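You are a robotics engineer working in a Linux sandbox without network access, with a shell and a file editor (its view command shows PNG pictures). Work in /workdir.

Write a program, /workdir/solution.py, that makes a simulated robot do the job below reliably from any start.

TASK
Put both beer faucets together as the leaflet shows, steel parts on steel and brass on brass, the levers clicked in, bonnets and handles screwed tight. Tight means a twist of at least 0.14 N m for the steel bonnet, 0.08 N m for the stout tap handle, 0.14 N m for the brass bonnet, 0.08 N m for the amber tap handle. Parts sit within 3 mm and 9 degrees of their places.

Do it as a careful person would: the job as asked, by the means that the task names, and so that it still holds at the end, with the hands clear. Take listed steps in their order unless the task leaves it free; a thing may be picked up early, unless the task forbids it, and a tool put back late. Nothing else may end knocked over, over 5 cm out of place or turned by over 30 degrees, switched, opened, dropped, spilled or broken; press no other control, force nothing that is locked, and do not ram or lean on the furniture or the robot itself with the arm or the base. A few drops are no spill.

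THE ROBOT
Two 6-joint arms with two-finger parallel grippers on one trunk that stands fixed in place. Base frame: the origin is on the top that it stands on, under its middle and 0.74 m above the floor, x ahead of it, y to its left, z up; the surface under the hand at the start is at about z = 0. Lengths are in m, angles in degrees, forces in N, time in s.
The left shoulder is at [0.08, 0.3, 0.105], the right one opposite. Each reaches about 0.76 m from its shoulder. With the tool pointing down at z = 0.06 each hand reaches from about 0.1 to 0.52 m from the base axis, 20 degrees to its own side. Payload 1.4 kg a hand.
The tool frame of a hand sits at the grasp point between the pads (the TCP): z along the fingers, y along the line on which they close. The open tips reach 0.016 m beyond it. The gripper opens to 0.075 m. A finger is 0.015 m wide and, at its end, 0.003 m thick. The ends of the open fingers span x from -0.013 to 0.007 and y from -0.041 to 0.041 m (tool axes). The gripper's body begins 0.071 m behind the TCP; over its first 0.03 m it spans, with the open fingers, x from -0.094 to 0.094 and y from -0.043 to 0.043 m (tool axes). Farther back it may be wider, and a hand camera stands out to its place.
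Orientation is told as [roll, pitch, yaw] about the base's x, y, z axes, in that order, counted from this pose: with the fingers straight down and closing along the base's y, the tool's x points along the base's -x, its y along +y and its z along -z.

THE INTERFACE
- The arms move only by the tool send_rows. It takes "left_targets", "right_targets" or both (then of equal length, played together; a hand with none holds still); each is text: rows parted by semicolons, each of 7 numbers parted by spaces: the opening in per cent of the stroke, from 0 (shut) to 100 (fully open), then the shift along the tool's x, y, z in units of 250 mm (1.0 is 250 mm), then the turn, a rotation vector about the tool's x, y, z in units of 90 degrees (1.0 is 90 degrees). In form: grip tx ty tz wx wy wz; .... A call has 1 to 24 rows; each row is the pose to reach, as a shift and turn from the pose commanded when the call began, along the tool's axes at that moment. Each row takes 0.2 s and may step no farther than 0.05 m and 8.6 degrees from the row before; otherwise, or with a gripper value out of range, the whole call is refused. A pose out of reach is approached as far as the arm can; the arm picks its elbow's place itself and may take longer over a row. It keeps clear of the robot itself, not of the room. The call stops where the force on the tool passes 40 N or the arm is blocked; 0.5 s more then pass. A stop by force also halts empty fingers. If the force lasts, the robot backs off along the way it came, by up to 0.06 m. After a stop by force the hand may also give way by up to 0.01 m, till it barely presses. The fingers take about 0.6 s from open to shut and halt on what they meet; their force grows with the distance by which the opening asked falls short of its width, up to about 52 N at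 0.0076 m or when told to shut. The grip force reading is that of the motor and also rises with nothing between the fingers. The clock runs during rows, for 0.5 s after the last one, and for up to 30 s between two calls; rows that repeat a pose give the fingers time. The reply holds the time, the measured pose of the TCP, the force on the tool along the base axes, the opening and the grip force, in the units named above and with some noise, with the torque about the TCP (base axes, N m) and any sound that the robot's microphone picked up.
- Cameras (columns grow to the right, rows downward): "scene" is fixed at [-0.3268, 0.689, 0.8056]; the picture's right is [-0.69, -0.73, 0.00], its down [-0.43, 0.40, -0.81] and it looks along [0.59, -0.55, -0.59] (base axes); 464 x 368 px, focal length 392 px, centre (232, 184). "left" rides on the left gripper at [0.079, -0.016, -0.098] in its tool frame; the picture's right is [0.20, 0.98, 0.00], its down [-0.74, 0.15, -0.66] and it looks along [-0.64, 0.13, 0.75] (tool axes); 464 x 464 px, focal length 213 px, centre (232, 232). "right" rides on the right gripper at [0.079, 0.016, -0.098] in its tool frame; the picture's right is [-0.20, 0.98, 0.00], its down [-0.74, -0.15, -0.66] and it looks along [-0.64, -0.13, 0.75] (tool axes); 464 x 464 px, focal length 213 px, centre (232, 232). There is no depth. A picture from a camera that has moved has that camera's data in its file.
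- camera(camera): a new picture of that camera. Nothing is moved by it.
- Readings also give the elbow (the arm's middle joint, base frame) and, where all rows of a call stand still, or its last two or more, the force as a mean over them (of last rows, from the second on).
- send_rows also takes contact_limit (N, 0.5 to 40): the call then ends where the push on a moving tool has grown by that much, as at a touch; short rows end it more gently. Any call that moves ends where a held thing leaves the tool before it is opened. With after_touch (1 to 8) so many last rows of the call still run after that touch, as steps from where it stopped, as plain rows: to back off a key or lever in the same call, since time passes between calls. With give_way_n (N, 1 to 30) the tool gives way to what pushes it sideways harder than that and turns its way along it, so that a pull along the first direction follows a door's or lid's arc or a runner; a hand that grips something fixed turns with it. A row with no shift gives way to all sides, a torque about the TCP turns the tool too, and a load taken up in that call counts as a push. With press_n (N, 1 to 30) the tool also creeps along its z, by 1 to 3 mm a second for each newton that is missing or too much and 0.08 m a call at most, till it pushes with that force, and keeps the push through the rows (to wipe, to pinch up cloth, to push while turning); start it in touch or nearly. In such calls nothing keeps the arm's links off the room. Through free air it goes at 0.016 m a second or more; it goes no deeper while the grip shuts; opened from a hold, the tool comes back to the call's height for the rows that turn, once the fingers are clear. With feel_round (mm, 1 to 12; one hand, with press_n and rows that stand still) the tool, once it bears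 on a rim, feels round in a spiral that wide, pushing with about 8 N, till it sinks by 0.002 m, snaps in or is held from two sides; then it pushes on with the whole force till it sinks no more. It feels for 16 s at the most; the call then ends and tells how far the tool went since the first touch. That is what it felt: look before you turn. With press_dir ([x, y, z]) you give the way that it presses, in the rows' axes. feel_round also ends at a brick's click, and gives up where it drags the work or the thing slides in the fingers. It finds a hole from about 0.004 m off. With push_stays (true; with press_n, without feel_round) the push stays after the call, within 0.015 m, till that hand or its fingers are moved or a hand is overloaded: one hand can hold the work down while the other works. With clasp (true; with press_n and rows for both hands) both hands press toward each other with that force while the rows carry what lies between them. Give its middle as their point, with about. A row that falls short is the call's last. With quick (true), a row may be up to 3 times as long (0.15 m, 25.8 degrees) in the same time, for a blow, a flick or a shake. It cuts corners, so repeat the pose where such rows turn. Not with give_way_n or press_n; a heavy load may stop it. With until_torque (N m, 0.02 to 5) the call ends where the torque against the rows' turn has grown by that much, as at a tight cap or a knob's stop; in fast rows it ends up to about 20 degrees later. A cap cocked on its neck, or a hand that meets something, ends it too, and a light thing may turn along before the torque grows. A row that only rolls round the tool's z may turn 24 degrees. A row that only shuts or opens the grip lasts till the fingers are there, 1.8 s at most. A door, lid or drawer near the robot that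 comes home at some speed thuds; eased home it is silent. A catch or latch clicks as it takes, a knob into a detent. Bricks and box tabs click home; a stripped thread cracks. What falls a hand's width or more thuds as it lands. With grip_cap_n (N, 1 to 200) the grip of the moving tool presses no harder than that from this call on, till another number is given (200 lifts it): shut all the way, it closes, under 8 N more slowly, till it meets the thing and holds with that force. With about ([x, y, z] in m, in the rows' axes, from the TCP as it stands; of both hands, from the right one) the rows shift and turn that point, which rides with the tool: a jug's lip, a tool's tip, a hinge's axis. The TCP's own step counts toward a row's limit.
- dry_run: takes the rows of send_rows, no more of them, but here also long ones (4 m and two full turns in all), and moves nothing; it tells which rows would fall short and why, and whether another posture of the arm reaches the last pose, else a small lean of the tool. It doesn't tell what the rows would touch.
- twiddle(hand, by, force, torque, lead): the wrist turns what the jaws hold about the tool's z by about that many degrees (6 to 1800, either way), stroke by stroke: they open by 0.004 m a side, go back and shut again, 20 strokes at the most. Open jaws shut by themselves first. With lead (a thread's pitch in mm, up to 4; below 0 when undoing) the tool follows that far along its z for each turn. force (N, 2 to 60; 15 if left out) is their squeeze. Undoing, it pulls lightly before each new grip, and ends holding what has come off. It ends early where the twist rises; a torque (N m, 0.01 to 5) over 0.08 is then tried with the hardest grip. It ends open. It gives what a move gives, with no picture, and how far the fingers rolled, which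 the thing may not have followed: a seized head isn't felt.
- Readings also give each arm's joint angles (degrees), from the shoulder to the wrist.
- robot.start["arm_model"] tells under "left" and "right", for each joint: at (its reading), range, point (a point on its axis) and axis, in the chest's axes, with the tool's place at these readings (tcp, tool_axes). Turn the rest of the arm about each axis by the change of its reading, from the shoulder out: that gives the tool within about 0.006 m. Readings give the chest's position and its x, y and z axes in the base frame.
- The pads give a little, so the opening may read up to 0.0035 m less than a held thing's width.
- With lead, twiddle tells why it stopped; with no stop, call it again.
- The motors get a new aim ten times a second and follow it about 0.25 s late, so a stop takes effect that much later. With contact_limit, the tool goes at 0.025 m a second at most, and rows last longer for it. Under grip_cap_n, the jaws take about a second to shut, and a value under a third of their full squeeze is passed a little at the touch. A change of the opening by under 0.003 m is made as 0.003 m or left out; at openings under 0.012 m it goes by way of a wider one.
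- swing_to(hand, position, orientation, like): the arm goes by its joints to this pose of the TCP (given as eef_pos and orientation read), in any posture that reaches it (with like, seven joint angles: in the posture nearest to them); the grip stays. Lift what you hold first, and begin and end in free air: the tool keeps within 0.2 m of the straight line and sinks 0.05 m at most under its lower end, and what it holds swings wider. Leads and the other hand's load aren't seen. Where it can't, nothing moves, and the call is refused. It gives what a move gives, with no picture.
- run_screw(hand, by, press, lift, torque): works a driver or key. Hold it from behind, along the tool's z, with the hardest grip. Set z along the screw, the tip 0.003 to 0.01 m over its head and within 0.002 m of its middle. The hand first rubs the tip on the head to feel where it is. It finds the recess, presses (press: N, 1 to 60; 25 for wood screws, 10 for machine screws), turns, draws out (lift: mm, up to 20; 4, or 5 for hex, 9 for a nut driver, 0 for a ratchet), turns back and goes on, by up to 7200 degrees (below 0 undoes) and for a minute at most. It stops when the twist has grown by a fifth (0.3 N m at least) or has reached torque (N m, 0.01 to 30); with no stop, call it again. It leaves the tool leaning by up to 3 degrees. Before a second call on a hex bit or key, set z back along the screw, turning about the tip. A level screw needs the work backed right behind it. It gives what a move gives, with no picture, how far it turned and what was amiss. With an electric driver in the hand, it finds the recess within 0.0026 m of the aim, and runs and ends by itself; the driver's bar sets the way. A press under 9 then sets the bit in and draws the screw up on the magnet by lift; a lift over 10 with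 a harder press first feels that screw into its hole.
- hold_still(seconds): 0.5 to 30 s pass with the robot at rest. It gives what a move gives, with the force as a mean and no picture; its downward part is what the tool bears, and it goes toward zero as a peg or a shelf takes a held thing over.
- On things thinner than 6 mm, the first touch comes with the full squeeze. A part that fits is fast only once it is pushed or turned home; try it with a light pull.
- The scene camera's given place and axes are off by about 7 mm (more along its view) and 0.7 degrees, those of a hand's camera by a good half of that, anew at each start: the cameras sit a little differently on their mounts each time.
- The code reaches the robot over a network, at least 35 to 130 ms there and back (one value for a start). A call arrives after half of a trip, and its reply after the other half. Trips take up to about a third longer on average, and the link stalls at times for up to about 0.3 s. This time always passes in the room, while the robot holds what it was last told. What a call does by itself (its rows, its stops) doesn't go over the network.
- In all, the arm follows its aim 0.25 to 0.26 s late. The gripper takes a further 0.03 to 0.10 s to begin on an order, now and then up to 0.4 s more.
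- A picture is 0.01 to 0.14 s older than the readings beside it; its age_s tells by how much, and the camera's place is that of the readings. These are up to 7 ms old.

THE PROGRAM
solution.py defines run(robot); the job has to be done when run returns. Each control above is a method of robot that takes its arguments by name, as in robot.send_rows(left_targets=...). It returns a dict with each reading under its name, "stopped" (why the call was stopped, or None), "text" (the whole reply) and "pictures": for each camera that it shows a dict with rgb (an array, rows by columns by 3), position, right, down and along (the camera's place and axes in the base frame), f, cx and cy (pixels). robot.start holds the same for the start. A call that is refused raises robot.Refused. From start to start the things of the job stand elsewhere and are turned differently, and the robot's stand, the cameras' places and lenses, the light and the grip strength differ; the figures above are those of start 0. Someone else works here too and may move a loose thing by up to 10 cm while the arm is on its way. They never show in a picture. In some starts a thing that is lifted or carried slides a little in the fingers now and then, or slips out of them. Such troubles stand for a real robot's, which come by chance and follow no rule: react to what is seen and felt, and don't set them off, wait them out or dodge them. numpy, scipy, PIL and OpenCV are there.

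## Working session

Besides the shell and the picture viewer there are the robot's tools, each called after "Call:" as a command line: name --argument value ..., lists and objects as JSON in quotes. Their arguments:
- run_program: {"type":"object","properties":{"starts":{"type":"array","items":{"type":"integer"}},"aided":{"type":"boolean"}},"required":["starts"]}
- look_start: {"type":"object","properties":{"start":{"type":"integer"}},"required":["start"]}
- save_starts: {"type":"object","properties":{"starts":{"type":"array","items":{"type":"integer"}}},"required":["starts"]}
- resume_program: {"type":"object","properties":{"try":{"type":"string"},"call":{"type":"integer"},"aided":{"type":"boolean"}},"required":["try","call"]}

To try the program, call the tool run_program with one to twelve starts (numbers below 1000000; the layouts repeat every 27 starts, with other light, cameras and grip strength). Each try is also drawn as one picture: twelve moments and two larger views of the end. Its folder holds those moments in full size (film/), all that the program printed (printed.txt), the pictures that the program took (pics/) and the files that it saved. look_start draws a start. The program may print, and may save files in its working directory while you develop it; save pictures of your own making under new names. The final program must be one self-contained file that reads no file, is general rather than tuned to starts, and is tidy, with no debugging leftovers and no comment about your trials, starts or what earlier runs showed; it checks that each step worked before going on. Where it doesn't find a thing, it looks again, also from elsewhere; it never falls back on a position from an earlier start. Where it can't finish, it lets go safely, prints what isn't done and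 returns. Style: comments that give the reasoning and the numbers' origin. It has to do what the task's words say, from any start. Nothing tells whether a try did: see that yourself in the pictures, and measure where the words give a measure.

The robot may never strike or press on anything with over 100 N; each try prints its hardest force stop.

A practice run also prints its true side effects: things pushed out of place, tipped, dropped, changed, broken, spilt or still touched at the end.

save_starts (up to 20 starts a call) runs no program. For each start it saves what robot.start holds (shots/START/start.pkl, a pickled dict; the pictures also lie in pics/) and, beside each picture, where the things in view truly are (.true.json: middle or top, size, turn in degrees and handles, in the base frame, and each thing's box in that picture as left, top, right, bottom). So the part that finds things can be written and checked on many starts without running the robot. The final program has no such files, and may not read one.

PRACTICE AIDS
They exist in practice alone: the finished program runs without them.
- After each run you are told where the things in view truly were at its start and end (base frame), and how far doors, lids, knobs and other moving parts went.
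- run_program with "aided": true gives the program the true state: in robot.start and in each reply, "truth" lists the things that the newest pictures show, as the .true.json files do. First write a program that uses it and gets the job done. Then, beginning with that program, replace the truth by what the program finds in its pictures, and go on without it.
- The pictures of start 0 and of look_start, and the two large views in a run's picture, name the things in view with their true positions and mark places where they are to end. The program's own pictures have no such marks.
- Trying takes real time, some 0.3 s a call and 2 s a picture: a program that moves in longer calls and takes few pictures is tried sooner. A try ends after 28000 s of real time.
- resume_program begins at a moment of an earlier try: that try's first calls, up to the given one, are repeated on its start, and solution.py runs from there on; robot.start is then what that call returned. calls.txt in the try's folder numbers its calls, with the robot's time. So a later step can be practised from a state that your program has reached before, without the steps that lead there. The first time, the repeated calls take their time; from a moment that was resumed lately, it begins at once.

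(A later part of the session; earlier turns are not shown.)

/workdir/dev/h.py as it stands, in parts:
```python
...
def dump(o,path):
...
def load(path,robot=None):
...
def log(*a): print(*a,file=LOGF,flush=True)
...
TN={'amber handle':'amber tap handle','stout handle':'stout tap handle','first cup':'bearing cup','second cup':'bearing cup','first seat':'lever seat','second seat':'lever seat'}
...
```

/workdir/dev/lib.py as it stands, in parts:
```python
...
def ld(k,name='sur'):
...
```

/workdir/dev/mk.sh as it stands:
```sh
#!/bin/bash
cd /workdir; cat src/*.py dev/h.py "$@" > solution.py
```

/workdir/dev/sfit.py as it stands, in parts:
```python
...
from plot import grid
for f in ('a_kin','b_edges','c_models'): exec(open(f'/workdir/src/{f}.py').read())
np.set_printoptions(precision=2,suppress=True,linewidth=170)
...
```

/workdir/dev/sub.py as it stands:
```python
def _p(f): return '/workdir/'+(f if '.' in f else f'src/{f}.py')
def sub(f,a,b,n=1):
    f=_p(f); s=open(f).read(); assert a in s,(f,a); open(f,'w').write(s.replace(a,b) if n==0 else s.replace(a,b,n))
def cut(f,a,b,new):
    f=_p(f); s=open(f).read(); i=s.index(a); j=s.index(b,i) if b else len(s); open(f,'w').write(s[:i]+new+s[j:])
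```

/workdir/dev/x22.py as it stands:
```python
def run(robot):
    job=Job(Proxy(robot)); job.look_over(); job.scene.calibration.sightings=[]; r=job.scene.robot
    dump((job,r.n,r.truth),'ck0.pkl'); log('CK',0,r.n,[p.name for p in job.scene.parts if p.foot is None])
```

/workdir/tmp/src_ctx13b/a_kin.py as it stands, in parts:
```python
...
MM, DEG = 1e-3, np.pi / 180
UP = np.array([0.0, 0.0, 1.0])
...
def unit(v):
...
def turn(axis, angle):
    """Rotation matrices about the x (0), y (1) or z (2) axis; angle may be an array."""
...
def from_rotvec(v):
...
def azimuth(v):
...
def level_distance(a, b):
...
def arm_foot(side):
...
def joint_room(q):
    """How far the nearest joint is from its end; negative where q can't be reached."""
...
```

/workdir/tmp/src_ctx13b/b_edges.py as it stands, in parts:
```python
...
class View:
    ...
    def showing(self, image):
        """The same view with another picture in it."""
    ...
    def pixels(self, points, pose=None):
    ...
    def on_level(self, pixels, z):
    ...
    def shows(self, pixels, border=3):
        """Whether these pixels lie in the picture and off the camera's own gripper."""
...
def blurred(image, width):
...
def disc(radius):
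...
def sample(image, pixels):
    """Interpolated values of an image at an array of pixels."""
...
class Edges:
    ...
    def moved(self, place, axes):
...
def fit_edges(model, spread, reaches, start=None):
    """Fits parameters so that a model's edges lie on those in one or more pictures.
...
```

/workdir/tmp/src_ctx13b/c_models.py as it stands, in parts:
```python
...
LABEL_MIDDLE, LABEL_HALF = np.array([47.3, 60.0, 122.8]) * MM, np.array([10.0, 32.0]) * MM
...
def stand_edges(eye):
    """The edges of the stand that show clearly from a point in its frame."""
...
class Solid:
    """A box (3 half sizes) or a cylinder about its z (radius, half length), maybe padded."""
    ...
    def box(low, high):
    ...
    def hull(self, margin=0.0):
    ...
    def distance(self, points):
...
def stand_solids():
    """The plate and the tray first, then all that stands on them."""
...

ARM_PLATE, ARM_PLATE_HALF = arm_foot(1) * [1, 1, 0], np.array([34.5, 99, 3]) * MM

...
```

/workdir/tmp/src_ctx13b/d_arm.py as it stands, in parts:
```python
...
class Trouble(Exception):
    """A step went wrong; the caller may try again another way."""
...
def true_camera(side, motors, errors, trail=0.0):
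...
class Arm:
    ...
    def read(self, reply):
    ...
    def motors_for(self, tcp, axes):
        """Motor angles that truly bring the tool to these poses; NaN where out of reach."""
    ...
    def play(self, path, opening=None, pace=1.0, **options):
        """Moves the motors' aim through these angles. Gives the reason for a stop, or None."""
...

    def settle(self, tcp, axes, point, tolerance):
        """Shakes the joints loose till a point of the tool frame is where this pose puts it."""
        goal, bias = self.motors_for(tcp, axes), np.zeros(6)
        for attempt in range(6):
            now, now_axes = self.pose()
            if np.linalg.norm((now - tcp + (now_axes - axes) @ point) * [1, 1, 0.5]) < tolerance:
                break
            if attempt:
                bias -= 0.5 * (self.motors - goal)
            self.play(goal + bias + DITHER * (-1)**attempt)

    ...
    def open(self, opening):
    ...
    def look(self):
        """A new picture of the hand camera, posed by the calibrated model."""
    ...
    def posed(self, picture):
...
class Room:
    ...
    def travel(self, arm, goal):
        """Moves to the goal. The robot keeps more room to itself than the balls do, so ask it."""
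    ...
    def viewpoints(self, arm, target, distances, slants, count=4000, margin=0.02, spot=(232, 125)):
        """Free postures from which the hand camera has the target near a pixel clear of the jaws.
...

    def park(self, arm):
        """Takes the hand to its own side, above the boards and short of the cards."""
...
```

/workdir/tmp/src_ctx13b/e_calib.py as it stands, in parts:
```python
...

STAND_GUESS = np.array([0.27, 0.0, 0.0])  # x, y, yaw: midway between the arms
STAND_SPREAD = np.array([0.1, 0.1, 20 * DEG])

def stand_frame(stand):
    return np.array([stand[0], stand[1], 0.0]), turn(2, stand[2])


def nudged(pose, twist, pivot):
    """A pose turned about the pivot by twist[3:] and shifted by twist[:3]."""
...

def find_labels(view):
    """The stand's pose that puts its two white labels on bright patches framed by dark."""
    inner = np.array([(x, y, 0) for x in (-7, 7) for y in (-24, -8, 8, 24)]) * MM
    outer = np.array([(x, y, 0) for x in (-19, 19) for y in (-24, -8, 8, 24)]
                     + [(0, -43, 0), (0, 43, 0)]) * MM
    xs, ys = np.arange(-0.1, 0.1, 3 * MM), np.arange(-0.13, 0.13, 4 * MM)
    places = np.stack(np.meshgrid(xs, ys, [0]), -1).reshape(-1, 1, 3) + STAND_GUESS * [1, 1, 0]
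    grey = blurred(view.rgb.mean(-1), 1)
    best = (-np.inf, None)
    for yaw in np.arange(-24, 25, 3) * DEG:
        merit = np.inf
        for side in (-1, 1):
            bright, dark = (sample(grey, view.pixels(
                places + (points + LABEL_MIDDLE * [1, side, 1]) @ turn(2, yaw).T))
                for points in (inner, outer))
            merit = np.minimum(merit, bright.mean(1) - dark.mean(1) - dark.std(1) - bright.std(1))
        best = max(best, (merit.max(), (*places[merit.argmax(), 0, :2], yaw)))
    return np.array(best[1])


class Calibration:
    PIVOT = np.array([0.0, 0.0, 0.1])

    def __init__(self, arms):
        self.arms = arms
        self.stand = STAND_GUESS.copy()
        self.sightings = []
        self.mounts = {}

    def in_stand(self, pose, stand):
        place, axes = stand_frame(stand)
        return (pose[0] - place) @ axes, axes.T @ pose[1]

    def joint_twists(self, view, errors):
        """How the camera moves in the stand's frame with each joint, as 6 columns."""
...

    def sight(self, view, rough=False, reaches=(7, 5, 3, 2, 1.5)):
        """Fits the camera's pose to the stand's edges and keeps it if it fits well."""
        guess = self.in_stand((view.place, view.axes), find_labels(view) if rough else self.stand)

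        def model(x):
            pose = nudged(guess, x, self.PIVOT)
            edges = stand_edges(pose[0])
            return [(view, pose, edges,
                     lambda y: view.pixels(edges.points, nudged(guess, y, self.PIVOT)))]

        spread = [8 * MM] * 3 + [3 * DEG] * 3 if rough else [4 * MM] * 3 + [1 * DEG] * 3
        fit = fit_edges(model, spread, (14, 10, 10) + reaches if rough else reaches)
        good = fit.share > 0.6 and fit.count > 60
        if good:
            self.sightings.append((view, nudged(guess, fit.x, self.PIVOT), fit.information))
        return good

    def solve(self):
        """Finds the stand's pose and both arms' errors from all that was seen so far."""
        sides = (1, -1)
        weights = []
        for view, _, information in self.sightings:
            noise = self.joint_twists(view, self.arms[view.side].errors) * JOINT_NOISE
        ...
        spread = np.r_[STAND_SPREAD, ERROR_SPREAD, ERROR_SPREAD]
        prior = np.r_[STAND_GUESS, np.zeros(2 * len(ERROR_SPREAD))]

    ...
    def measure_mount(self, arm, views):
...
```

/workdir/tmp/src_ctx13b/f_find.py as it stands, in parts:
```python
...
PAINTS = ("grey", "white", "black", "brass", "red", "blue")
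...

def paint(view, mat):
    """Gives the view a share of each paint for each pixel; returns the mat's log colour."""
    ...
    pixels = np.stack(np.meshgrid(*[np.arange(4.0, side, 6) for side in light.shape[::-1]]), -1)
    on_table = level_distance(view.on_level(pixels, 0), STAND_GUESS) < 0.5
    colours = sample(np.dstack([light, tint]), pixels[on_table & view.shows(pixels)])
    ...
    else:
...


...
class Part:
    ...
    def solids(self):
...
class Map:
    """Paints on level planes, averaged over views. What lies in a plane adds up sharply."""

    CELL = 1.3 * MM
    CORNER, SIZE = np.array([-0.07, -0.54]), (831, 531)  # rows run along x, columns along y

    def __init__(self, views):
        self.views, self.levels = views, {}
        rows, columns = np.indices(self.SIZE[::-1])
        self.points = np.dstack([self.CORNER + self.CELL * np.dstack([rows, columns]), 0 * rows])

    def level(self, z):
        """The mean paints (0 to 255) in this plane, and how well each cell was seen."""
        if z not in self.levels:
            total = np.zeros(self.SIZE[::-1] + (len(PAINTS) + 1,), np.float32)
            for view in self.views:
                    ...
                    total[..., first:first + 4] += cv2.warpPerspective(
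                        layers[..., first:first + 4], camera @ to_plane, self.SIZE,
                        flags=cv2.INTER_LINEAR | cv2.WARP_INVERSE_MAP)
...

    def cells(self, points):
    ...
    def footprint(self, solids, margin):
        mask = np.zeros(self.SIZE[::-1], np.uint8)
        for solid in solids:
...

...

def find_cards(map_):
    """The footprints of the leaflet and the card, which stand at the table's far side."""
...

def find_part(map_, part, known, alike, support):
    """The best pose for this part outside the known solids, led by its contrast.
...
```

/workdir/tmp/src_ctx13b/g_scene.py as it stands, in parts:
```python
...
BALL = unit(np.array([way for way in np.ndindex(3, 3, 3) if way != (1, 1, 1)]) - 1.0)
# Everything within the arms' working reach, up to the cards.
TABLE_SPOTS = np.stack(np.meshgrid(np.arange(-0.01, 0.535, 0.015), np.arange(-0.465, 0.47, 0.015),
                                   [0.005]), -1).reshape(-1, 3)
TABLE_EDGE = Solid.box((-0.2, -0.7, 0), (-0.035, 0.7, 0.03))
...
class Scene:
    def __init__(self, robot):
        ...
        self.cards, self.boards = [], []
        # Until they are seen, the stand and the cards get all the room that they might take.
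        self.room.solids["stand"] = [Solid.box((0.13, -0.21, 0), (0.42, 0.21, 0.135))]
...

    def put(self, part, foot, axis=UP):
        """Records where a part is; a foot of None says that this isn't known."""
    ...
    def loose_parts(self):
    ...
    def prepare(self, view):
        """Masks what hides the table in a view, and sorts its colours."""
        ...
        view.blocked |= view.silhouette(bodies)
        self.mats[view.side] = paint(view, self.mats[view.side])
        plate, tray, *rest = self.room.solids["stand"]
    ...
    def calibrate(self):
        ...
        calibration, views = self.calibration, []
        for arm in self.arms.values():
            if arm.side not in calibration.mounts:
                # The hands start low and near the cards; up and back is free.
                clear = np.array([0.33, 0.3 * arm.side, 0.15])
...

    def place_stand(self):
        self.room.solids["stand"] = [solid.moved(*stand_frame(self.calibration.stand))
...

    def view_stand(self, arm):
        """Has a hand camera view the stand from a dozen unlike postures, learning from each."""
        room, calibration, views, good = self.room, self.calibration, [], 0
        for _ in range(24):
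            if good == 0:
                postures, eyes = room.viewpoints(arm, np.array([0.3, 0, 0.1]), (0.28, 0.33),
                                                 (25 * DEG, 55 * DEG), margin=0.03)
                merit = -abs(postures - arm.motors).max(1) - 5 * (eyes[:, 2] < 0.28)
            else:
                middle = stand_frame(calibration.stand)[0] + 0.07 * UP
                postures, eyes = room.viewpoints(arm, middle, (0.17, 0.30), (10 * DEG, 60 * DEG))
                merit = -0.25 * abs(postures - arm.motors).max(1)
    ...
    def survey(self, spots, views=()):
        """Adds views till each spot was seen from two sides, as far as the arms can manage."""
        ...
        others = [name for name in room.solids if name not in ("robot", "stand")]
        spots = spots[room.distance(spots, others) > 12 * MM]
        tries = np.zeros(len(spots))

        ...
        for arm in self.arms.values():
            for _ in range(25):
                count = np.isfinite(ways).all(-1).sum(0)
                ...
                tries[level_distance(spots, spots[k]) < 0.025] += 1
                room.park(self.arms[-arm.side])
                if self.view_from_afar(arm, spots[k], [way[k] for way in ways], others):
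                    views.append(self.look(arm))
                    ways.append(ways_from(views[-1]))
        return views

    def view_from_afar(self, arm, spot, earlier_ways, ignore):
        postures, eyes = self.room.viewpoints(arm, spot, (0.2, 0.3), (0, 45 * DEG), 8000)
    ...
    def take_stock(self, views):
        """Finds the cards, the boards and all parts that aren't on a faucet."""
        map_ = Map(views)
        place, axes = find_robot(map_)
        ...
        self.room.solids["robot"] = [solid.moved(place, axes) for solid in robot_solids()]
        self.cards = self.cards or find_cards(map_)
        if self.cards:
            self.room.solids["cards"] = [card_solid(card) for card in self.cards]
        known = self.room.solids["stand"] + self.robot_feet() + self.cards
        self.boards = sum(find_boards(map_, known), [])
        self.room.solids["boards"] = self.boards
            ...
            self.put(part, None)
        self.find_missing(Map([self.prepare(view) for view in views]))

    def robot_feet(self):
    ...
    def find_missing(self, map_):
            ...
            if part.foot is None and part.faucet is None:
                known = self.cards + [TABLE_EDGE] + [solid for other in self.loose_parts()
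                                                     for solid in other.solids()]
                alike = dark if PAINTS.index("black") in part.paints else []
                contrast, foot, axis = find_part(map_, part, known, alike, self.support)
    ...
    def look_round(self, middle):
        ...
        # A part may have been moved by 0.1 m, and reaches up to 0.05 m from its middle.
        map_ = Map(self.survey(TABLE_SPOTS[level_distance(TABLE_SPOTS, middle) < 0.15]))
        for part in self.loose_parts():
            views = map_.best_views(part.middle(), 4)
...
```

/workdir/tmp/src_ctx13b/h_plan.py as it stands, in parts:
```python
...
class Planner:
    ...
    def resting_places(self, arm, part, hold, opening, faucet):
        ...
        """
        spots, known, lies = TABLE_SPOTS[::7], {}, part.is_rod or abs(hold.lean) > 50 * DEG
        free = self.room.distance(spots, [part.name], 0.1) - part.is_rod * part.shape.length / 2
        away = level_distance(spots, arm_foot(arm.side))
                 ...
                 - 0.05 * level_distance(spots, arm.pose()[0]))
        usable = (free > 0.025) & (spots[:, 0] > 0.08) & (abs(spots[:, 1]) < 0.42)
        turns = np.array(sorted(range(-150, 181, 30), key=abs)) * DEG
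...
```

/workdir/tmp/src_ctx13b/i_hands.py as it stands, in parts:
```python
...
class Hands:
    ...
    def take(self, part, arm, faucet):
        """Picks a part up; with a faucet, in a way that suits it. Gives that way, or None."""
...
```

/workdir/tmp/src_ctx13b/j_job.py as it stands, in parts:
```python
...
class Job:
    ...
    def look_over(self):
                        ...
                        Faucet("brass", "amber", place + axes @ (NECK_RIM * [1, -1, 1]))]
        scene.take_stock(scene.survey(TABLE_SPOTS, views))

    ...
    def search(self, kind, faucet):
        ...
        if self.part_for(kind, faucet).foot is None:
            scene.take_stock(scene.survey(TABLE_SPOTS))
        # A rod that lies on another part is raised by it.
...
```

```bash
cd /workdir && cat > tmp/e.py <<'E'
exec(open('dev/sub.py').read())
# ---- arm: rise, park
sub('d_arm','''    def settle(self, tcp, axes, point, tolerance):''','''    def rise(self):
        """Lifts the fingertips straight up past the cards, leaning no more than the reach asks."""
        tcp, axes = self.pose()
        across = unit(np.cross(tcp - arm_foot(self.side), UP))
        leaning = from_rotvec(np.arange(0, 70, 2)[:, None] * DEG * across) @ axes
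        path = [self.aim]
        for height in np.arange(tcp[2] + 0.02, CARD_HEIGHT + 0.05, 0.02):
            postures = self.motors_for(np.r_[tcp[:2], height], leaning)
            path += list(postures[joint_room(postures) > 3 * DEG][:1])
        self.play(path)

    def settle(self, tcp, axes, point, tolerance):''')
cut('d_arm','    def park(self, arm):',None,'''    def park(self, arm, inward=-10 * DEG):
        """Holds the hand close to its own shoulder, higher than anything on the table."""
        goal = np.r_[inward, np.array([-16, 73, 83, 90, 0]) * DEG]
        if abs(arm.motors - goal).max() > 3 * DEG:
            self.travel(arm, goal)
''')
sub('c_models','''ARM_PLATE, ARM_PLATE_HALF =''','''# The robot may stand anywhere along the table, and turned. So the mat round the stand is given
# in the stand's frame: the cards stand somewhere behind it, and the wall behind them.
CARD_HEIGHT = 0.3
CARD_ZONE = Solid.box((0.125, -0.65, 0), (0.5, 0.65, 2 * MM))
WALL = Solid.box((0.47, -1, 0), (0.6, 1, 1))
OFF_THE_MAT = [Solid.box((-1, -1, 0), (-0.33, 1, 0.03)), Solid.box((0.31, -1, 0), (1, 1, 0.03)),
               Solid.box((-1, -1, 0), (1, -0.6, 0.03)), Solid.box((-1, 0.6, 0), (1, 1, 0.03))]


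def card_solid(footprint):
    """The room that a card takes above its footprint; it leans back by more than 15 degrees."""
    depth, width, _ = footprint.half
    return Solid.box((0, -width, 0), (0.3, width, CARD_HEIGHT + 0.01)).moved(
        footprint.middle - depth * footprint.axes[:, 0], footprint.axes @ turn(1, 15 * DEG))


ARM_PLATE, ARM_PLATE_HALF =''')
# ---- calibration
cut('e_calib','STAND_GUESS = ','def stand_frame','''STAND_SPREAD = np.array([0.1, 0.1, 20 * DEG])  # x, y, yaw; of a first sighting, with room to spare


''')
cut('e_calib','def find_labels','class Calibration','''def find_labels(view):
    """The stand's poses that put its two white labels on bright patches framed by dark.

    They come best first, each with the camera's axes that it takes: the readings may be off by
    8 degrees, which would stretch a far stand by half.
    """
    inner = np.array([(x, y, 0) for x in (-7, 7) for y in (-24, -8, 8, 24)]) * MM
    outer = np.array([(x, y, 0) for x in (-19, 19) for y in (-24, -8, 8, 24)]
                     + [(0, -43, 0), (0, 43, 0)]) * MM
    grey = blurred(view.rgb.mean(-1), 1)
    patches = np.argwhere(blurred(grey, 3) > blurred(grey, 12) + 15)[:, ::-1]
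    patches = patches[view.shows(patches) & (patches.sum(1) % 2 == 0)]
    found = []
    for tilt in np.arange(-9, 9.1, 3) * DEG:
        tilted = view.showing(grey)
        tilted.axes = from_rotvec(tilt * unit(np.cross(view.axes[:, 2], UP))) @ view.axes
        labels = tilted.on_level(patches, LABEL_MIDDLE[2])
        labels = labels[level_distance(labels, view.place) < 0.6]
        for yaw in np.arange(-72, 73, 4) * DEG:
            places = labels - turn(2, yaw) @ LABEL_MIDDLE
            merits = np.full(len(places), np.inf)
            for side in (1, -1):
                bright, dark = (sample(grey, tilted.pixels(
                    places[:, None] + (points + LABEL_MIDDLE * [1, side, 1]) @ turn(2, yaw).T))
                    for points in (inner, outer))
                merits = np.minimum(merits, bright.mean(1) - bright.std(1)
                                    - dark.mean(1) - dark.std(1))
                places, merits = places[merits > 0], merits[merits > 0]
            found += [(merits[k], np.r_[places[k, :2], yaw], tilted.axes)
                      for k in np.argsort(-merits)[:1]]
    return [guess[1:] for guess in sorted(found, key=lambda guess: -guess[0])]


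''')
sub('e_calib','self.stand = STAND_GUESS.copy()','self.stand = None')
cut('e_calib','    def sight(self','    def solve','''    def sight(self, view, rough=False, reaches=(7, 5, 3, 2, 1.5)):
        """Fits the camera's pose to the stand's edges and keeps it if it fits well."""
        spread = [8 * MM] * 3 + [3 * DEG] * 3 if rough else [4 * MM] * 3 + [1 * DEG] * 3
        for stand, axes in find_labels(view)[:6] if rough else [(self.stand, view.axes)]:
            guess = self.in_stand((view.place, axes), stand)

            def model(x):
                pose = nudged(guess, x, self.PIVOT)
                edges = stand_edges(pose[0])
                return [(view, pose, edges,
                         lambda y: view.pixels(edges.points, nudged(guess, y, self.PIVOT)))]

            fit = fit_edges(model, spread, (14, 10, 10) + reaches if rough else reaches)
            log("sight", stand, f"{fit.share:.2f}", fit.count) if rough else None
            if fit.share > 0.6 and fit.count > 60:
                if not self.sightings:
                    self.stand = stand
                self.sightings.append((view, nudged(guess, fit.x, self.PIVOT), fit.information))
                return True
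        return False

''')
sub('e_calib','''            log("sight", stand, f"{fit.share:.2f}", fit.count) if rough else None
''','''            log("sight", rough, stand, f"{fit.share:.2f}", fit.count)
''')
sub('e_calib','prior = np.r_[STAND_GUESS,','prior = np.r_[self.stand,')
# ---- find
sub('f_find','def paint(view, mat):','def paint(view, mat, stand):')
sub('f_find','STAND_GUESS) < 0.5','stand) < 0.5')
cut('f_find','    CELL = 1.3 * MM','    def level(self','''    CELL = 1.3 * MM

    def __init__(self, views, spots):
        self.views, self.levels = views, {}
        self.corner = spots[:, :2].min(0) - 0.09
        self.size = ((np.ptp(spots[:, :2], axis=0) + 0.18) / self.CELL).astype(int).tolist()
        rows, columns = np.indices(self.size)  # rows run along x, columns along y
        self.points = np.dstack([self.corner + self.CELL * np.dstack([rows, columns]), 0 * rows])

''')
sub('f_find','np.zeros(self.SIZE[::-1] + (len(PAINTS) + 1,), np.float32)','np.zeros((*self.size, len(PAINTS) + 1), np.float32)')
sub('f_find','camera @ to_plane, self.SIZE,','camera @ to_plane, self.size[::-1],')
sub('f_find','np.zeros(self.SIZE[::-1], np.uint8)','np.zeros(self.size, np.uint8)')
sub('f_find','self.CORNER','self.corner',0)
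cut('f_find','def find_cards','def find_part','''def find_cards(map_, zone):
    """Footprints that run back from the fronts of the leaflet and the card, within this zone.

    Whatever is wider than a board there, and isn't seen to be mat, may be a part of them.
    """
    paints, seen = map_.level(2 * MM)
    taken = ((paints[..., [0, 3, 4, 5]].sum(-1) > 150) | (seen < 0.01)).astype(np.uint8)
    taken = cv2.morphologyEx(taken, cv2.MORPH_CLOSE, np.ones((3, 3)))
    taken &= cv2.dilate(cv2.morphologyEx(taken, cv2.MORPH_OPEN, disc(35)), disc(15))
    taken = cv2.morphologyEx(taken * map_.footprint([zone], 0), cv2.MORPH_OPEN, disc(13))
    cards = []
    for outline in cv2.findContours(taken, cv2.RETR_EXTERNAL, cv2.CHAIN_APPROX_NONE)[0]:
        columns, rows = cv2.approxPolyDP(outline, 7, True)[:, 0].T
        bends = map_.points[rows, columns]
        for start, side in zip(bends, np.roll(bends, -1, 0) - bends):
            axes = turn(2, azimuth(side) + np.pi / 2)
            if axes[:, 0] @ zone.axes[:, 0] > 0.6:
                # Rounding off the outline has cost its corners some 4 mm.
                cards.append(Solid.box((-4 * MM, -np.linalg.norm(side) - 0.015, 0),
                                       (0.3, 0.015, 2 * MM)).moved(start, axes))
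    return cards


''')
# ---- scene
cut('g_scene','# Everything within the arms','FOUND =','')
cut('g_scene','        # Until they are seen, the stand','    def put(','''        # Until it is seen, anything ahead may be a card.
        self.room.solids["cards"] = [Solid.box((0.2, -1, 0), (1, 1, CARD_HEIGHT))]

    def by_stand(self, solids):
        return [solid.moved(*stand_frame(self.calibration.stand)) for solid in solids]

    def spots(self, half_width=0.54):
        """Spots all over the mat, to this far either side of the stand, that an arm can reach."""
        place, axes = stand_frame(self.calibration.stand)
        grid = np.meshgrid(np.arange(-0.29, 0.27, 0.015), np.arange(-half_width, half_width, 0.015),
                           [0.005])
        spots = place + np.stack(grid, -1).reshape(-1, 3) @ axes.T
        return spots[np.min([level_distance(spots, arm_foot(side)) for side in self.arms], 0) < 0.6]

''')
sub('g_scene','paint(view, self.mats[view.side])','paint(view, self.mats[view.side], self.calibration.stand)')
cut('g_scene','''                # The hands start low''','''        for arm in self.arms.values():
            own =''','''                arm.rise()
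                calibration.measure_mount(arm, [arm.posed(self.robot.start["pictures"][arm.name])])
        self.find_stand()
''')
cut('g_scene','    def place_stand(self):','    def view_stand','''    def find_stand(self):
        """Looks round from high up till a camera makes out the stand."""
        for inward, arm in itertools.product((45, 15, 75, 30, 60), self.arms.values()):
            self.room.park(self.arms[-arm.side])
            self.room.park(arm, inward * DEG)
            if self.calibration.sight(arm.look(), rough=True):
                self.calibration.solve()
                self.place_stand()
                return
        raise Trouble("the faucet stand isn't in sight")

    def place_stand(self):
        """Until the cards are seen, they get all the room that they might take."""
        self.room.solids["stand"] = self.by_stand(stand_solids())
        self.room.solids["wall"] = self.by_stand([WALL])
        self.room.solids["cards"] = [card_solid(card)
                                     for card in self.cards or self.by_stand([CARD_ZONE])]

''')
sub('g_scene','''        for _ in range(24):
            if good == 0:
                postures, eyes = room.viewpoints(arm, np.array([0.3, 0, 0.1]), (0.28, 0.33),
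                                                 (25 * DEG, 55 * DEG), margin=0.03)
''','''        room.park(self.arms[-arm.side])
        for _ in range(24):
            middle = stand_frame(calibration.stand)[0] + 0.07 * UP
            if good == 0:
                postures, eyes = room.viewpoints(arm, middle + 0.03 * UP, (0.28, 0.33),
                                                 (25 * DEG, 55 * DEG), margin=0.03)
''')
sub('g_scene','''                middle = stand_frame(calibration.stand)[0] + 0.07 * UP
                postures, eyes = room.viewpoints(arm, middle, (0.17''','''                postures, eyes = room.viewpoints(arm, middle, (0.17''')
sub('g_scene','''        spots = spots[room.distance(spots, others) > 12 * MM]
''','''        if self.cards:
            spots = spots[room.distance(spots, others) > 12 * MM]
''')
sub('g_scene','for _ in range(25):','for _ in range(35):')
sub('g_scene','map_ = Map(views)','map_ = Map(views, self.spots())')
cut('g_scene','        self.cards = self.cards or find_cards','        self.boards = sum','''        self.cards = self.cards or find_cards(map_, *self.by_stand([CARD_ZONE]))
        self.place_stand()
        known = (self.room.solids["stand"] + self.robot_feet() + self.cards
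                 + self.by_stand(OFF_THE_MAT))
''')
sub('g_scene','Map([self.prepare(view) for view in views]))','Map([self.prepare(view) for view in views], self.spots()))')
sub('g_scene','''                known = self.cards + [TABLE_EDGE] + [solid for other in self.loose_parts()
                                                     for solid in other.solids()]
''','''                known = self.cards + self.by_stand(OFF_THE_MAT) + [
                    solid for other in self.loose_parts() for solid in other.solids()]
''')
sub('g_scene','''        map_ = Map(self.survey(TABLE_SPOTS[level_distance(TABLE_SPOTS, middle) < 0.15]))
''','''        spots = self.spots()
        map_ = Map(self.survey(spots[level_distance(spots, middle) < 0.15]), spots)
''')
sub('h_plan','''        spots, known, lies = TABLE_SPOTS[::7], {}, part.is_rod or abs(hold.lean) > 50 * DEG
''','''        spots, known = self.scene.spots(0.42)[::7], {}
        lies = part.is_rod or abs(hold.lean) > 50 * DEG
''')
sub('h_plan',''' & (spots[:, 0] > 0.08) & (abs(spots[:, 1]) < 0.42)''',''' & (spots[:, 0] > 0.08)''')
sub('j_job','scene.survey(TABLE_SPOTS, views)','scene.survey(scene.spots(0.465), views)')
sub('j_job','scene.survey(TABLE_SPOTS))','scene.survey(scene.spots()))')
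E
python3 tmp/e.py && grep -n "TABLE_\|STAND_GUESS" src/*.py; cat > dev/x30.py <<'E'
_ts=Scene.take_stock
def take_stock(sc,views):
    r=sc.robot; keep=sc.calibration.sightings; sc.calibration.sightings=[]; dump((sc,views,r.truth),f'views{r.n}.pkl'); sc.calibration.sightings=keep
    log('STOCK',r.n,len(views),sc.calibration.stand*[1e3,1e3,1/DEG]); _ts(sc,views)
    for p in sc.parts:
        L=r.truth.get(TN.get(p.name,p.name),[])
        if p.foot is not None and L: log('  off',p.name,min(((p.middle()-t['centre'])/MM for t in L),key=np.linalg.norm))
        elif p.faucet is None: log('  MISSING',p.name,[t['centre'] for t in L])
Scene.take_stock=take_stock
E
cat > tmp/t2.py <<'E'
exec(open('dev/lib.py').read())
for k in (0,1,2,3,5,6,8,9,10,11,12,13):
    job=ld(k); sc=job.scene; V=job.views; out=[]
    for v in [v for v in V if v.side==1][:2]+[v for v in V if v.side==-1][:2]:
        v=copy.copy(v); v.rgb=v.rgb.astype(np.uint8); e=np.zeros(23); e[:6]=sc.arms[v.side].errors[:6]; v.place,v.axes=true_camera(v.side,v.motors,e)
        c=Calibration(sc.arms); t=time.time(); L=[]; log=lambda *a:L.append(a); ok=c.sight(v,True); out.append((ok,len(L),L and L[-1][3],round(time.time()-t,1),ok and np.round((c.stand-sc.calibration.stand)*[1e3,1e3,1/DEG]).astype(int).tolist()))
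    print(k,out)
E
python3 tmp/t2.py
```

```text
Traceback (most recent call last):
  File "/workdir/tmp/t2.py", line 3, in <module>
    job=ld(k); sc=job.scene; V=job.views; out=[]
                  ^^^^^^^^^
AttributeError: 'Job' object has no attribute 'scene'
```

```bash
cd /workdir && python3 - <<'E'
exec(open('dev/lib.py').read())
j=ld(0); print(j.__dict__.keys())
o=load('/workdir/ck/sc_0.pkl'); print(type(o), o[0].__dict__.keys() if isinstance(o,tuple) else '')
E
```

```text
dict_keys(['robot', 'arms', 'room', 'cal', 'views', 'truth'])
<class 'tuple'> dict_keys(['arms', 'room', 'calibration', 'parts', 'mats', 'cards', 'boards', 'truth'])
```

```bash
cd /workdir && sed -i 's/sc=job.scene;/sc=job; sc.calibration=job.cal;/' tmp/t2.py && python3 tmp/t2.py 2>&1 | tail -20
```

```text
0 [(True, 1, '0.91', 2.1, [-6, -4, 4]), (True, 1, '0.99', 2.0, [-5, 0, 4]), (True, 1, '0.95', 1.5, [-16, -10, 0]), (True, 1, '0.96', 1.5, [-4, 11, 0])]
1 [(True, 1, '0.96', 1.5, [2, -1, 4]), (True, 1, '0.98', 1.1, [-3, 6, 0]), (True, 1, '0.97', 2.0, [15, -12, 4]), (True, 1, '0.98', 2.1, [17, -20, 4])]
2 [(True, 1, '0.87', 1.4, [1, 1, 0]), (True, 1, '0.98', 1.8, [0, 2, 0]), (True, 1, '0.96', 2.0, [17, -5, 0]), (True, 1, '0.99', 2.6, [25, -5, 0])]
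3 [(True, 1, '0.96', 1.7, [18, -8, 4]), (True, 1, '0.94', 1.0, [7, -12, 4]), (True, 1, '0.94', 1.8, [15, 12, 0]), (True, 1, '0.99', 2.3, [-12, -3, 0])]
5 [(True, 1, '0.96', 1.3, [-2, -1, 1]), (True, 1, '0.97', 1.1, [-3, -7, 1]), (True, 1, '0.91', 1.9, [-19, -10, 1]), (True, 1, '1.00', 2.3, [14, 4, 1])]
6 [(True, 1, '0.91', 2.1, [4, 4, 2]), (True, 1, '0.99', 1.5, [2, 12, 2]), (True, 1, '0.98', 2.4, [21, 3, 6]), (True, 1, '1.00', 2.5, [32, -7, 6])]
8 [(True, 1, '0.95', 1.6, [0, 2, 0]), (True, 1, '0.98', 1.3, [-2, 6, 0]), (True, 1, '0.96', 2.3, [-4, -6, 0]), (True, 1, '0.98', 2.2, [10, -3, 0])]
9 [(True, 1, '0.98', 1.7, [9, 6, -1]), (True, 1, '0.97', 1.0, [3, -2, -1]), (True, 1, '0.96', 2.0, [-2, -7, -1]), (True, 1, '0.99', 2.6, [20, -14, -1])]
10 [(True, 1, '0.97', 1.4, [11, -26, 3]), (True, 1, '0.99', 1.1, [8, -26, 3]), (True, 1, '0.87', 1.7, [17, -11, -1]), (True, 1, '0.95', 2.0, [26, 7, -1])]
11 [(True, 1, '0.93', 1.5, [33, 2, -3]), (True, 1, '0.99', 1.3, [13, 16, -3]), (True, 1, '0.97', 1.9, [-22, 1, 1]), (True, 1, '0.98', 1.9, [-2, 5, 1])]
12 [(True, 1, '0.94', 1.9, [3, -9, -1]), (True, 1, '0.88', 2.0, [-11, 9, -5]), (True, 1, '0.92', 1.6, [20, 7, -1]), (True, 1, '0.98', 2.4, [-4, -12, -1])]
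13 [(True, 1, '0.83', 1.7, [11, -10, -1]), (True, 1, '0.98', 1.8, [7, -10, -1]), (True, 1, '0.98', 1.6, [19, 19, -1]), (True, 1, '0.96', 1.7, [3, -13, 3])]
```

```bash
cd /workdir && dev/mk.sh dev/r1.py dev/x30.py dev/x22.py
```

```text
(no output)
```

Call:
run_program --starts '[21,23,24,3]' --aided true

```text
start 21: the program ran to its end; ended at 316 s after 187 calls; force stops 0; side effects: none; picture: runs/082_start21/film.png
truly, at the start (base frame, m): bearing cup middle [0.011, 0.108, 0.006], turned -163.0 degrees; steel collar middle [0.112, 0.376, 0.007], turned 97.0 degrees; bearing cup middle [0.187, -0.298, 0.006], turned -159.0 degrees; brass collar middle [-0.049, -0.262, 0.007], turned -43.0 degrees; steel lever middle [0.098, -0.062, 0.016], turned -146.0 degrees; steel bonnet middle [0.261, -0.316, 0.009], turned -115.0 degrees; stout tap handle middle [0.325, 0.222, 0.011], turned -51.0 degrees; brass lever middle [0.32, 0.288, 0.007], turned 83.0 degrees; brass bonnet middle [-0.035, 0.333, 0.009], turned -18.0 degrees; amber tap handle middle [0.313, -0.199, 0.011], turned 3.0 degrees; leaflet middle [0.479, 0.421, 0.133], turned -72.0 degrees; drying board middle [0.24, -0.185, 0.014], turned -70.0 degrees; drying board middle [0.25, 0.286, 0.014], turned -86.0 degrees; faucet parts card middle [0.499, -0.237, 0.142], turned -113.0 degrees
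truly, at the end (base frame, m): lever seat middle [0.132, 0.219, 0.005], turned 4.0 degrees; bearing cup middle [0.011, 0.108, 0.006], turned -163.0 degrees; steel collar middle [0.112, 0.376, 0.007], turned 97.0 degrees; brass collar middle [-0.049, -0.262, 0.007], turned -43.0 degrees; steel lever middle [0.098, -0.062, 0.016], turned -146.0 degrees; steel bonnet middle [0.261, -0.316, 0.009], turned -115.0 degrees; stout tap handle middle [0.325, 0.222, 0.011], turned -51.0 degrees; brass lever middle [0.32, 0.288, 0.007], turned 83.0 degrees; brass bonnet middle [-0.035, 0.333, 0.009], turned -18.0 degrees; amber tap handle middle [0.313, -0.199, 0.011], turned 3.0 degrees; drying board middle [0.24, -0.185, 0.014], turned -70.0 degrees; faucet parts card middle [0.499, -0.237, 0.142], turned -113.0 degrees; leaflet middle [0.479, 0.421, 0.133], turned -72.0 degrees; drying board middle [0.25, 0.286, 0.014], turned -86.0 degrees

start 23: the program ran to its end; ended at 260 s after 171 calls; force stops 0; side effects: none; picture: runs/082_start23/film.png
truly, at the start (base frame, m): lever seat middle [0.488, 0.377, 0.005], turned 70.0 degrees; bearing cup middle [0.594, 0.41, 0.006], turned -125.0 degrees; steel collar middle [0.579, 0.457, 0.007], turned -113.0 degrees; steel bonnet middle [0.157, -0.03, 0.009], turned 36.0 degrees; stout tap handle middle [0.568, 0.513, 0.011], turned -35.0 degrees; brass lever middle [0.461, 0.475, 0.007], turned -60.0 degrees; brass bonnet middle [0.426, 0.389, 0.009], turned -103.0 degrees; amber tap handle middle [0.213, -0.158, 0.011], turned -154.0 degrees; drying board middle [0.247, -0.047, 0.014], turned -128.0 degrees; faucet parts card middle [0.492, -0.043, 0.018], turned -33.0 degrees
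truly, at the end (base frame, m): lever seat middle [0.488, 0.377, 0.005], turned 70.0 degrees; bearing cup middle [0.594, 0.41, 0.006], turned -125.0 degrees; steel collar middle [0.579, 0.457, 0.007], turned -113.0 degrees; lever seat middle [0.17, 0.027, 0.005], turned -120.0 degrees; steel bonnet middle [0.157, -0.03, 0.009], turned 36.0 degrees; stout tap handle middle [0.568, 0.513, 0.011], turned -35.0 degrees; brass lever middle [0.461, 0.475, 0.007], turned -60.0 degrees; brass bonnet middle [0.426, 0.389, 0.009], turned -103.0 degrees; drying board middle [0.247, -0.047, 0.014], turned -128.0 degrees

start 24: the program ran to its end; ended at 268 s after 172 calls; force stops 0; side effects: none; picture: runs/082_start24/film.png
truly, at the start (base frame, m): lever seat middle [0.406, 0.362, 0.005], turned 2.0 degrees; bearing cup middle [0.259, 0.32, 0.006], turned 151.0 degrees; steel collar middle [0.306, 0.326, 0.007], turned 47.0 degrees; bearing cup middle [0.3, -0.155, 0.006], turned 91.0 degrees; steel lever middle [0.141, 0.078, 0.007], turned 105.0 degrees; steel bonnet middle [0.102, 0.104, 0.009], turned -165.0 degrees; stout tap handle middle [0.454, 0.403, 0.011], turned 35.0 degrees; brass lever middle [0.576, 0.196, 0.007], turned 51.0 degrees; brass bonnet middle [0.337, 0.515, 0.009], turned 68.0 degrees; amber tap handle middle [0.132, 0.043, 0.011], turned 60.0 degrees; faucet parts card middle [0.44, -0.221, 0.142], turned -151.0 degrees; drying board middle [0.213, 0.004, 0.014], turned -108.0 degrees; drying board middle [0.612, 0.315, 0.014], turned -135.0 degrees
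truly, at the end (base frame, m): bearing cup middle [0.259, 0.32, 0.006], turned 151.0 degrees; steel collar middle [0.306, 0.326, 0.007], turned 47.0 degrees; lever seat middle [0.189, 0.139, 0.005], turned 108.0 degrees; bearing cup middle [0.3, -0.155, 0.006], turned 91.0 degrees; brass collar middle [0.493, 0.126, 0.007], turned -78.0 degrees; steel lever middle [0.141, 0.078, 0.007], turned 105.0 degrees; steel bonnet middle [0.102, 0.104, 0.009], turned -165.0 degrees; stout tap handle middle [0.454, 0.403, 0.011], turned 35.0 degrees; brass lever middle [0.576, 0.196, 0.007], turned 51.0 degrees; brass bonnet middle [0.337, 0.515, 0.009], turned 68.0 degrees; amber tap handle middle [0.132, 0.043, 0.011], turned 60.0 degrees; drying board middle [0.213, 0.004, 0.014], turned -108.0 degrees; faucet parts card middle [0.436, -0.218, 0.142], turned -153.0 degrees; drying board middle [0.612, 0.315, 0.014], turned -135.0 degrees

start 3: the program ran to its end; ended at 308 s after 186 calls; force stops 0; side effects: none; picture: runs/082_start3/film.png
truly, at the start (base frame, m): steel collar middle [0.288, 0.227, 0.007], turned 121.0 degrees; lever seat middle [0.409, -0.131, 0.005], turned -28.0 degrees; steel bonnet middle [0.487, -0.116, 0.009], turned 22.0 degrees; stout tap handle middle [0.333, 0.133, 0.012], turned -100.0 degrees; brass lever middle [0.189, 0.128, 0.007], turned 130.0 degrees; brass bonnet middle [0.243, 0.307, 0.009], turned -167.0 degrees; amber tap handle middle [0.243, -0.387, 0.011], turned 114.0 degrees; drying board middle [0.329, -0.348, 0.014], turned -87.0 degrees; drying board middle [0.36, 0.205, 0.014], turned -90.0 degrees; faucet parts card middle [0.573, -0.321, 0.142], turned -110.0 degrees; leaflet middle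 [0.575, 0.303, 0.133], turned -85.0 degrees
truly, at the end (base frame, m): steel bonnet middle [0.487, -0.116, 0.009], turned 22.0 degrees; stout tap handle middle [0.333, 0.133, 0.012], turned -100.0 degrees; brass lever middle [0.189, 0.128, 0.007], turned 130.0 degrees; brass bonnet middle [0.243, 0.307, 0.009], turned -167.0 degrees; amber tap handle middle [0.243, -0.387, 0.011], turned 114.0 degrees; drying board middle [0.36, 0.205, 0.014], turned -90.0 degrees; drying board middle [0.329, -0.348, 0.014], turned -87.0 degrees; leaflet middle [0.575, 0.303, 0.133], turned -85.0 degrees
```

```bash
cd /workdir; for s in 21 23 24 3; do echo == $s; grep -v "^sight False" runs/082_start$s/log.txt | grep -v "^find" | cut -c1-170; done
cat > dev/an30.py <<'E'
exec(open('/workdir/dev/lib.py').read())
ims=[]
for run in sys.argv[1:]:
    job,n,truth=load(f'runs/{run}/ck0.pkl'); sc0,V,_=load(sorted(glob.glob(f'runs/{run}/views*.pkl'))[0]); sc=job.scene
    m=Map(V,sc.spots()); P,seen=m.level(2*MM)
    im=np.zeros(seen.shape+(3,)); im[:]=(70,130,70)
    for k,c in ((0,(160,160,160)),(1,(255,255,255)),(2,(0,0,0)),(3,(0,200,230)),(4,(0,0,255)),(5,(255,80,0))): a=P[...,k:k+1]/255; im=im*(1-a)+a*np.array(c)
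    im[seen<0.01]=(120,0,120); im=im.astype(np.uint8).copy()
    def draw(solids,col):
        for s in solids: cv2.polylines(im,[cv2.convexHull(m.cells(s.hull()).astype(np.int32))],True,col,1)
    cards=find_cards(m,*sc.by_stand([CARD_ZONE])); print(run,len(cards))
    draw(cards,(0,0,255)); draw(sc.boards,(255,255,0)); draw(sc.robot_feet(),(255,255,0)); draw([s for p in sc.loose_parts() for s in p.solids()],(0,255,255))
    for v in V: cv2.circle(im,tuple(m.cells(v.place[None])[0].astype(int)),3,(255,128,0) if v.side>0 else (0,128,255),-1)
    im=im[::-1,::-1]; im=cv2.resize(im,None,fx=0.75,fy=0.75,interpolation=cv2.INTER_AREA); o=np.zeros((600,780,3),np.uint8); h,w=min(600,im.shape[0]),min(780,im.shape[1]); o[:h,:w]=im[:h,:w]; ims.append(o)
ims+=[0*ims[0]]*(len(ims)%2); cv2.imwrite('tmp/m.png',np.vstack([np.hstack(ims[k:k+2]) for k in range(0,len(ims),2)]))
E
python3 dev/an30.py 082_start{21,23,24,3}
```

```text
== 21
sight True [ 0.38 -0.07  0.98] 0.19 54
sight True [ 0.43 -0.12  0.98] 0.12 26
sight True [ 0.36 -0.06  0.91] 0.22 53
sight True [ 0.35 -0.06  0.91] 0.21 55
sight True [ 0.38 -0.08  0.91] 0.18 49
sight True [ 0.48 -0.15  0.98] 0.16 34
sight True [0.17 0.06 0.  ] 0.95 124
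sight True [0.18 0.06 0.  ] 0.89 201
review left 12 [1.06 0.76 0.34 0.48 0.39 0.51 0.19 0.52 0.45 0.5  0.56 0.17]
sight True [0.18 0.05 0.  ] 0.95 209
review right 12 [0.69 0.33 0.54 1.47 0.5  2.02 2.16 0.86 0.29 1.37 1.61 0.4 ]
STOCK 187 49 [166.39  48.51  -1.03]
robot [-12.88   1.42   0.  ] -1.239974766312691
  off amber handle [-17.14  -3.4    3.16]
  off stout handle [-7.82 -4.04 -0.45]
  off brass bonnet [-6.45  1.19  0.06]
  off brass lever [-7.21 -3.74 -0.52]
  off brass collar [-19.68   4.74   0.47]
  off first cup [-17.17  -1.68  -0.47]
  off second cup [-11.47   1.48  -0.45]
  off steel bonnet [-18.07  -3.25  -0.53]
  off steel lever [-13.25   3.93  -4.35]
  off first seat [-8.8  -0.89  0.49]
  off second seat [-14.89   0.94   1.29]
  off steel collar [-4.89 -0.24 -0.35]
CK 0 187 []
== 23
sight True [ 0.39  0.17 -0.77] 0.90 126
sight True [ 0.37  0.19 -0.77] 0.96 140
review left 12 [1.52 0.34 0.55 1.18 1.25 1.3  0.81 1.21 0.37 0.48 0.67 0.33]
sight True [ 0.62  0.37 -0.84] 0.33 89
sight True [ 0.37  0.21 -0.84] 0.89 212
review right 13 [0.72 0.78 1.5  0.81 1.42 1.25 5.33 0.96 0.67 0.79 0.95 0.66]
STOCK 171 47 [362.22 186.46 -45.83]
robot [-15.78   2.68   0.  ] -1.2426636738445735
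  off amber handle [-17.22   0.25   2.74]
  off stout handle [  30.95 -462.21   11.65]
  off brass bonnet [-8.64 -7.39 -0.22]
  off brass lever [-6.87 -7.65 -0.49]
  MISSING brass collar [[0.52, 0.141, 0.007]]
  off first cup [-13.98  -5.2   -0.49]
  off second cup [-8.3  -9.18 -0.21]
  off steel bonnet [-14.91  -0.96  -0.45]
  off steel lever [-13.75  -6.02   0.26]
  off first seat [-8.9  -7.28  0.6 ]
  off second seat [-13.19  -3.08   2.07]
  off steel collar [-7.73 -9.75 -0.21]
CK 0 171 ['brass collar']
== 24
sight True [ 0.35  0.2  -0.84] 0.92 131
sight True [ 0.36  0.18 -0.84] 0.94 165
review left 12 [0.96 0.13 0.06 0.81 0.35 0.42 1.15 1.   0.15 0.54 1.57 0.45]
sight True [ 0.37  0.2  -0.77] 0.93 198
review right 12 [0.24 0.31 0.46 0.84 0.61 0.47 0.75 0.34 0.44 0.64 0.96 0.59]
STOCK 172 48 [363.12 190.27 -45.14]
robot [-10.21  -0.48   0.  ] 0.0
  off amber handle [-9.11 -1.62  3.93]
  off stout handle [-9.34 -2.2   1.14]
  off brass bonnet [-9.23 -3.05 -0.68]
  off brass lever [-9.7  -2.25 -0.63]
  off brass collar [-9.64 -2.5   0.58]
  off first cup [-11.46  -0.89   1.22]
  off second cup [-9.97 -2.07 -0.16]
  off steel bonnet [-10.18  -1.56  -0.45]
  off steel lever [-9.81 -1.45  1.53]
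  off first seat [-10.37  -1.4    0.27]
  off second seat [-9.66 -1.33  0.13]
  off steel collar [-10.64  -2.78   0.03]
CK 0 172 []
== 3
sight True [ 0.28 -0.04  0.07] 0.99 162
sight True [ 0.29 -0.04  0.07] 0.99 182
review left 12 [1.03 0.4  0.24 0.82 0.69 0.26 1.1  0.46 0.27 0.92 0.89 0.43]
sight True [ 0.27 -0.05  0.  ] 0.90 196
review right 12 [1.   0.27 0.47 0.45 0.69 0.49 2.18 0.23 0.35 0.86 0.33 0.93]
STOCK 186 51 [275.17 -50.78  -0.12]
robot [-2.79  0.    0.  ] -0.12401664509760076
  off amber handle [-3.99 -0.63  1.13]
  off stout handle [-1.94 -1.2   0.86]
  off brass bonnet [-0.94 -1.23  1.38]
  off brass lever [-1.97 -0.64  1.12]
  off brass collar [-2.82 -1.35  1.11]
  off first cup [-3.88 -0.23  0.9 ]
  off second cup [-2.41 -1.17 -0.3 ]
  off steel bonnet [-3.29 -1.61 -0.58]
  off steel lever [-3.37  0.34  0.12]
  off first seat [-2.38  0.17  0.83]
  off second seat [-2.59 -0.7   0.6 ]
  off steel collar [-0.95 -1.12 -0.3 ]
CK 0 186 []
082_start21 7
082_start23 12
082_start24 8
082_start3 5
```

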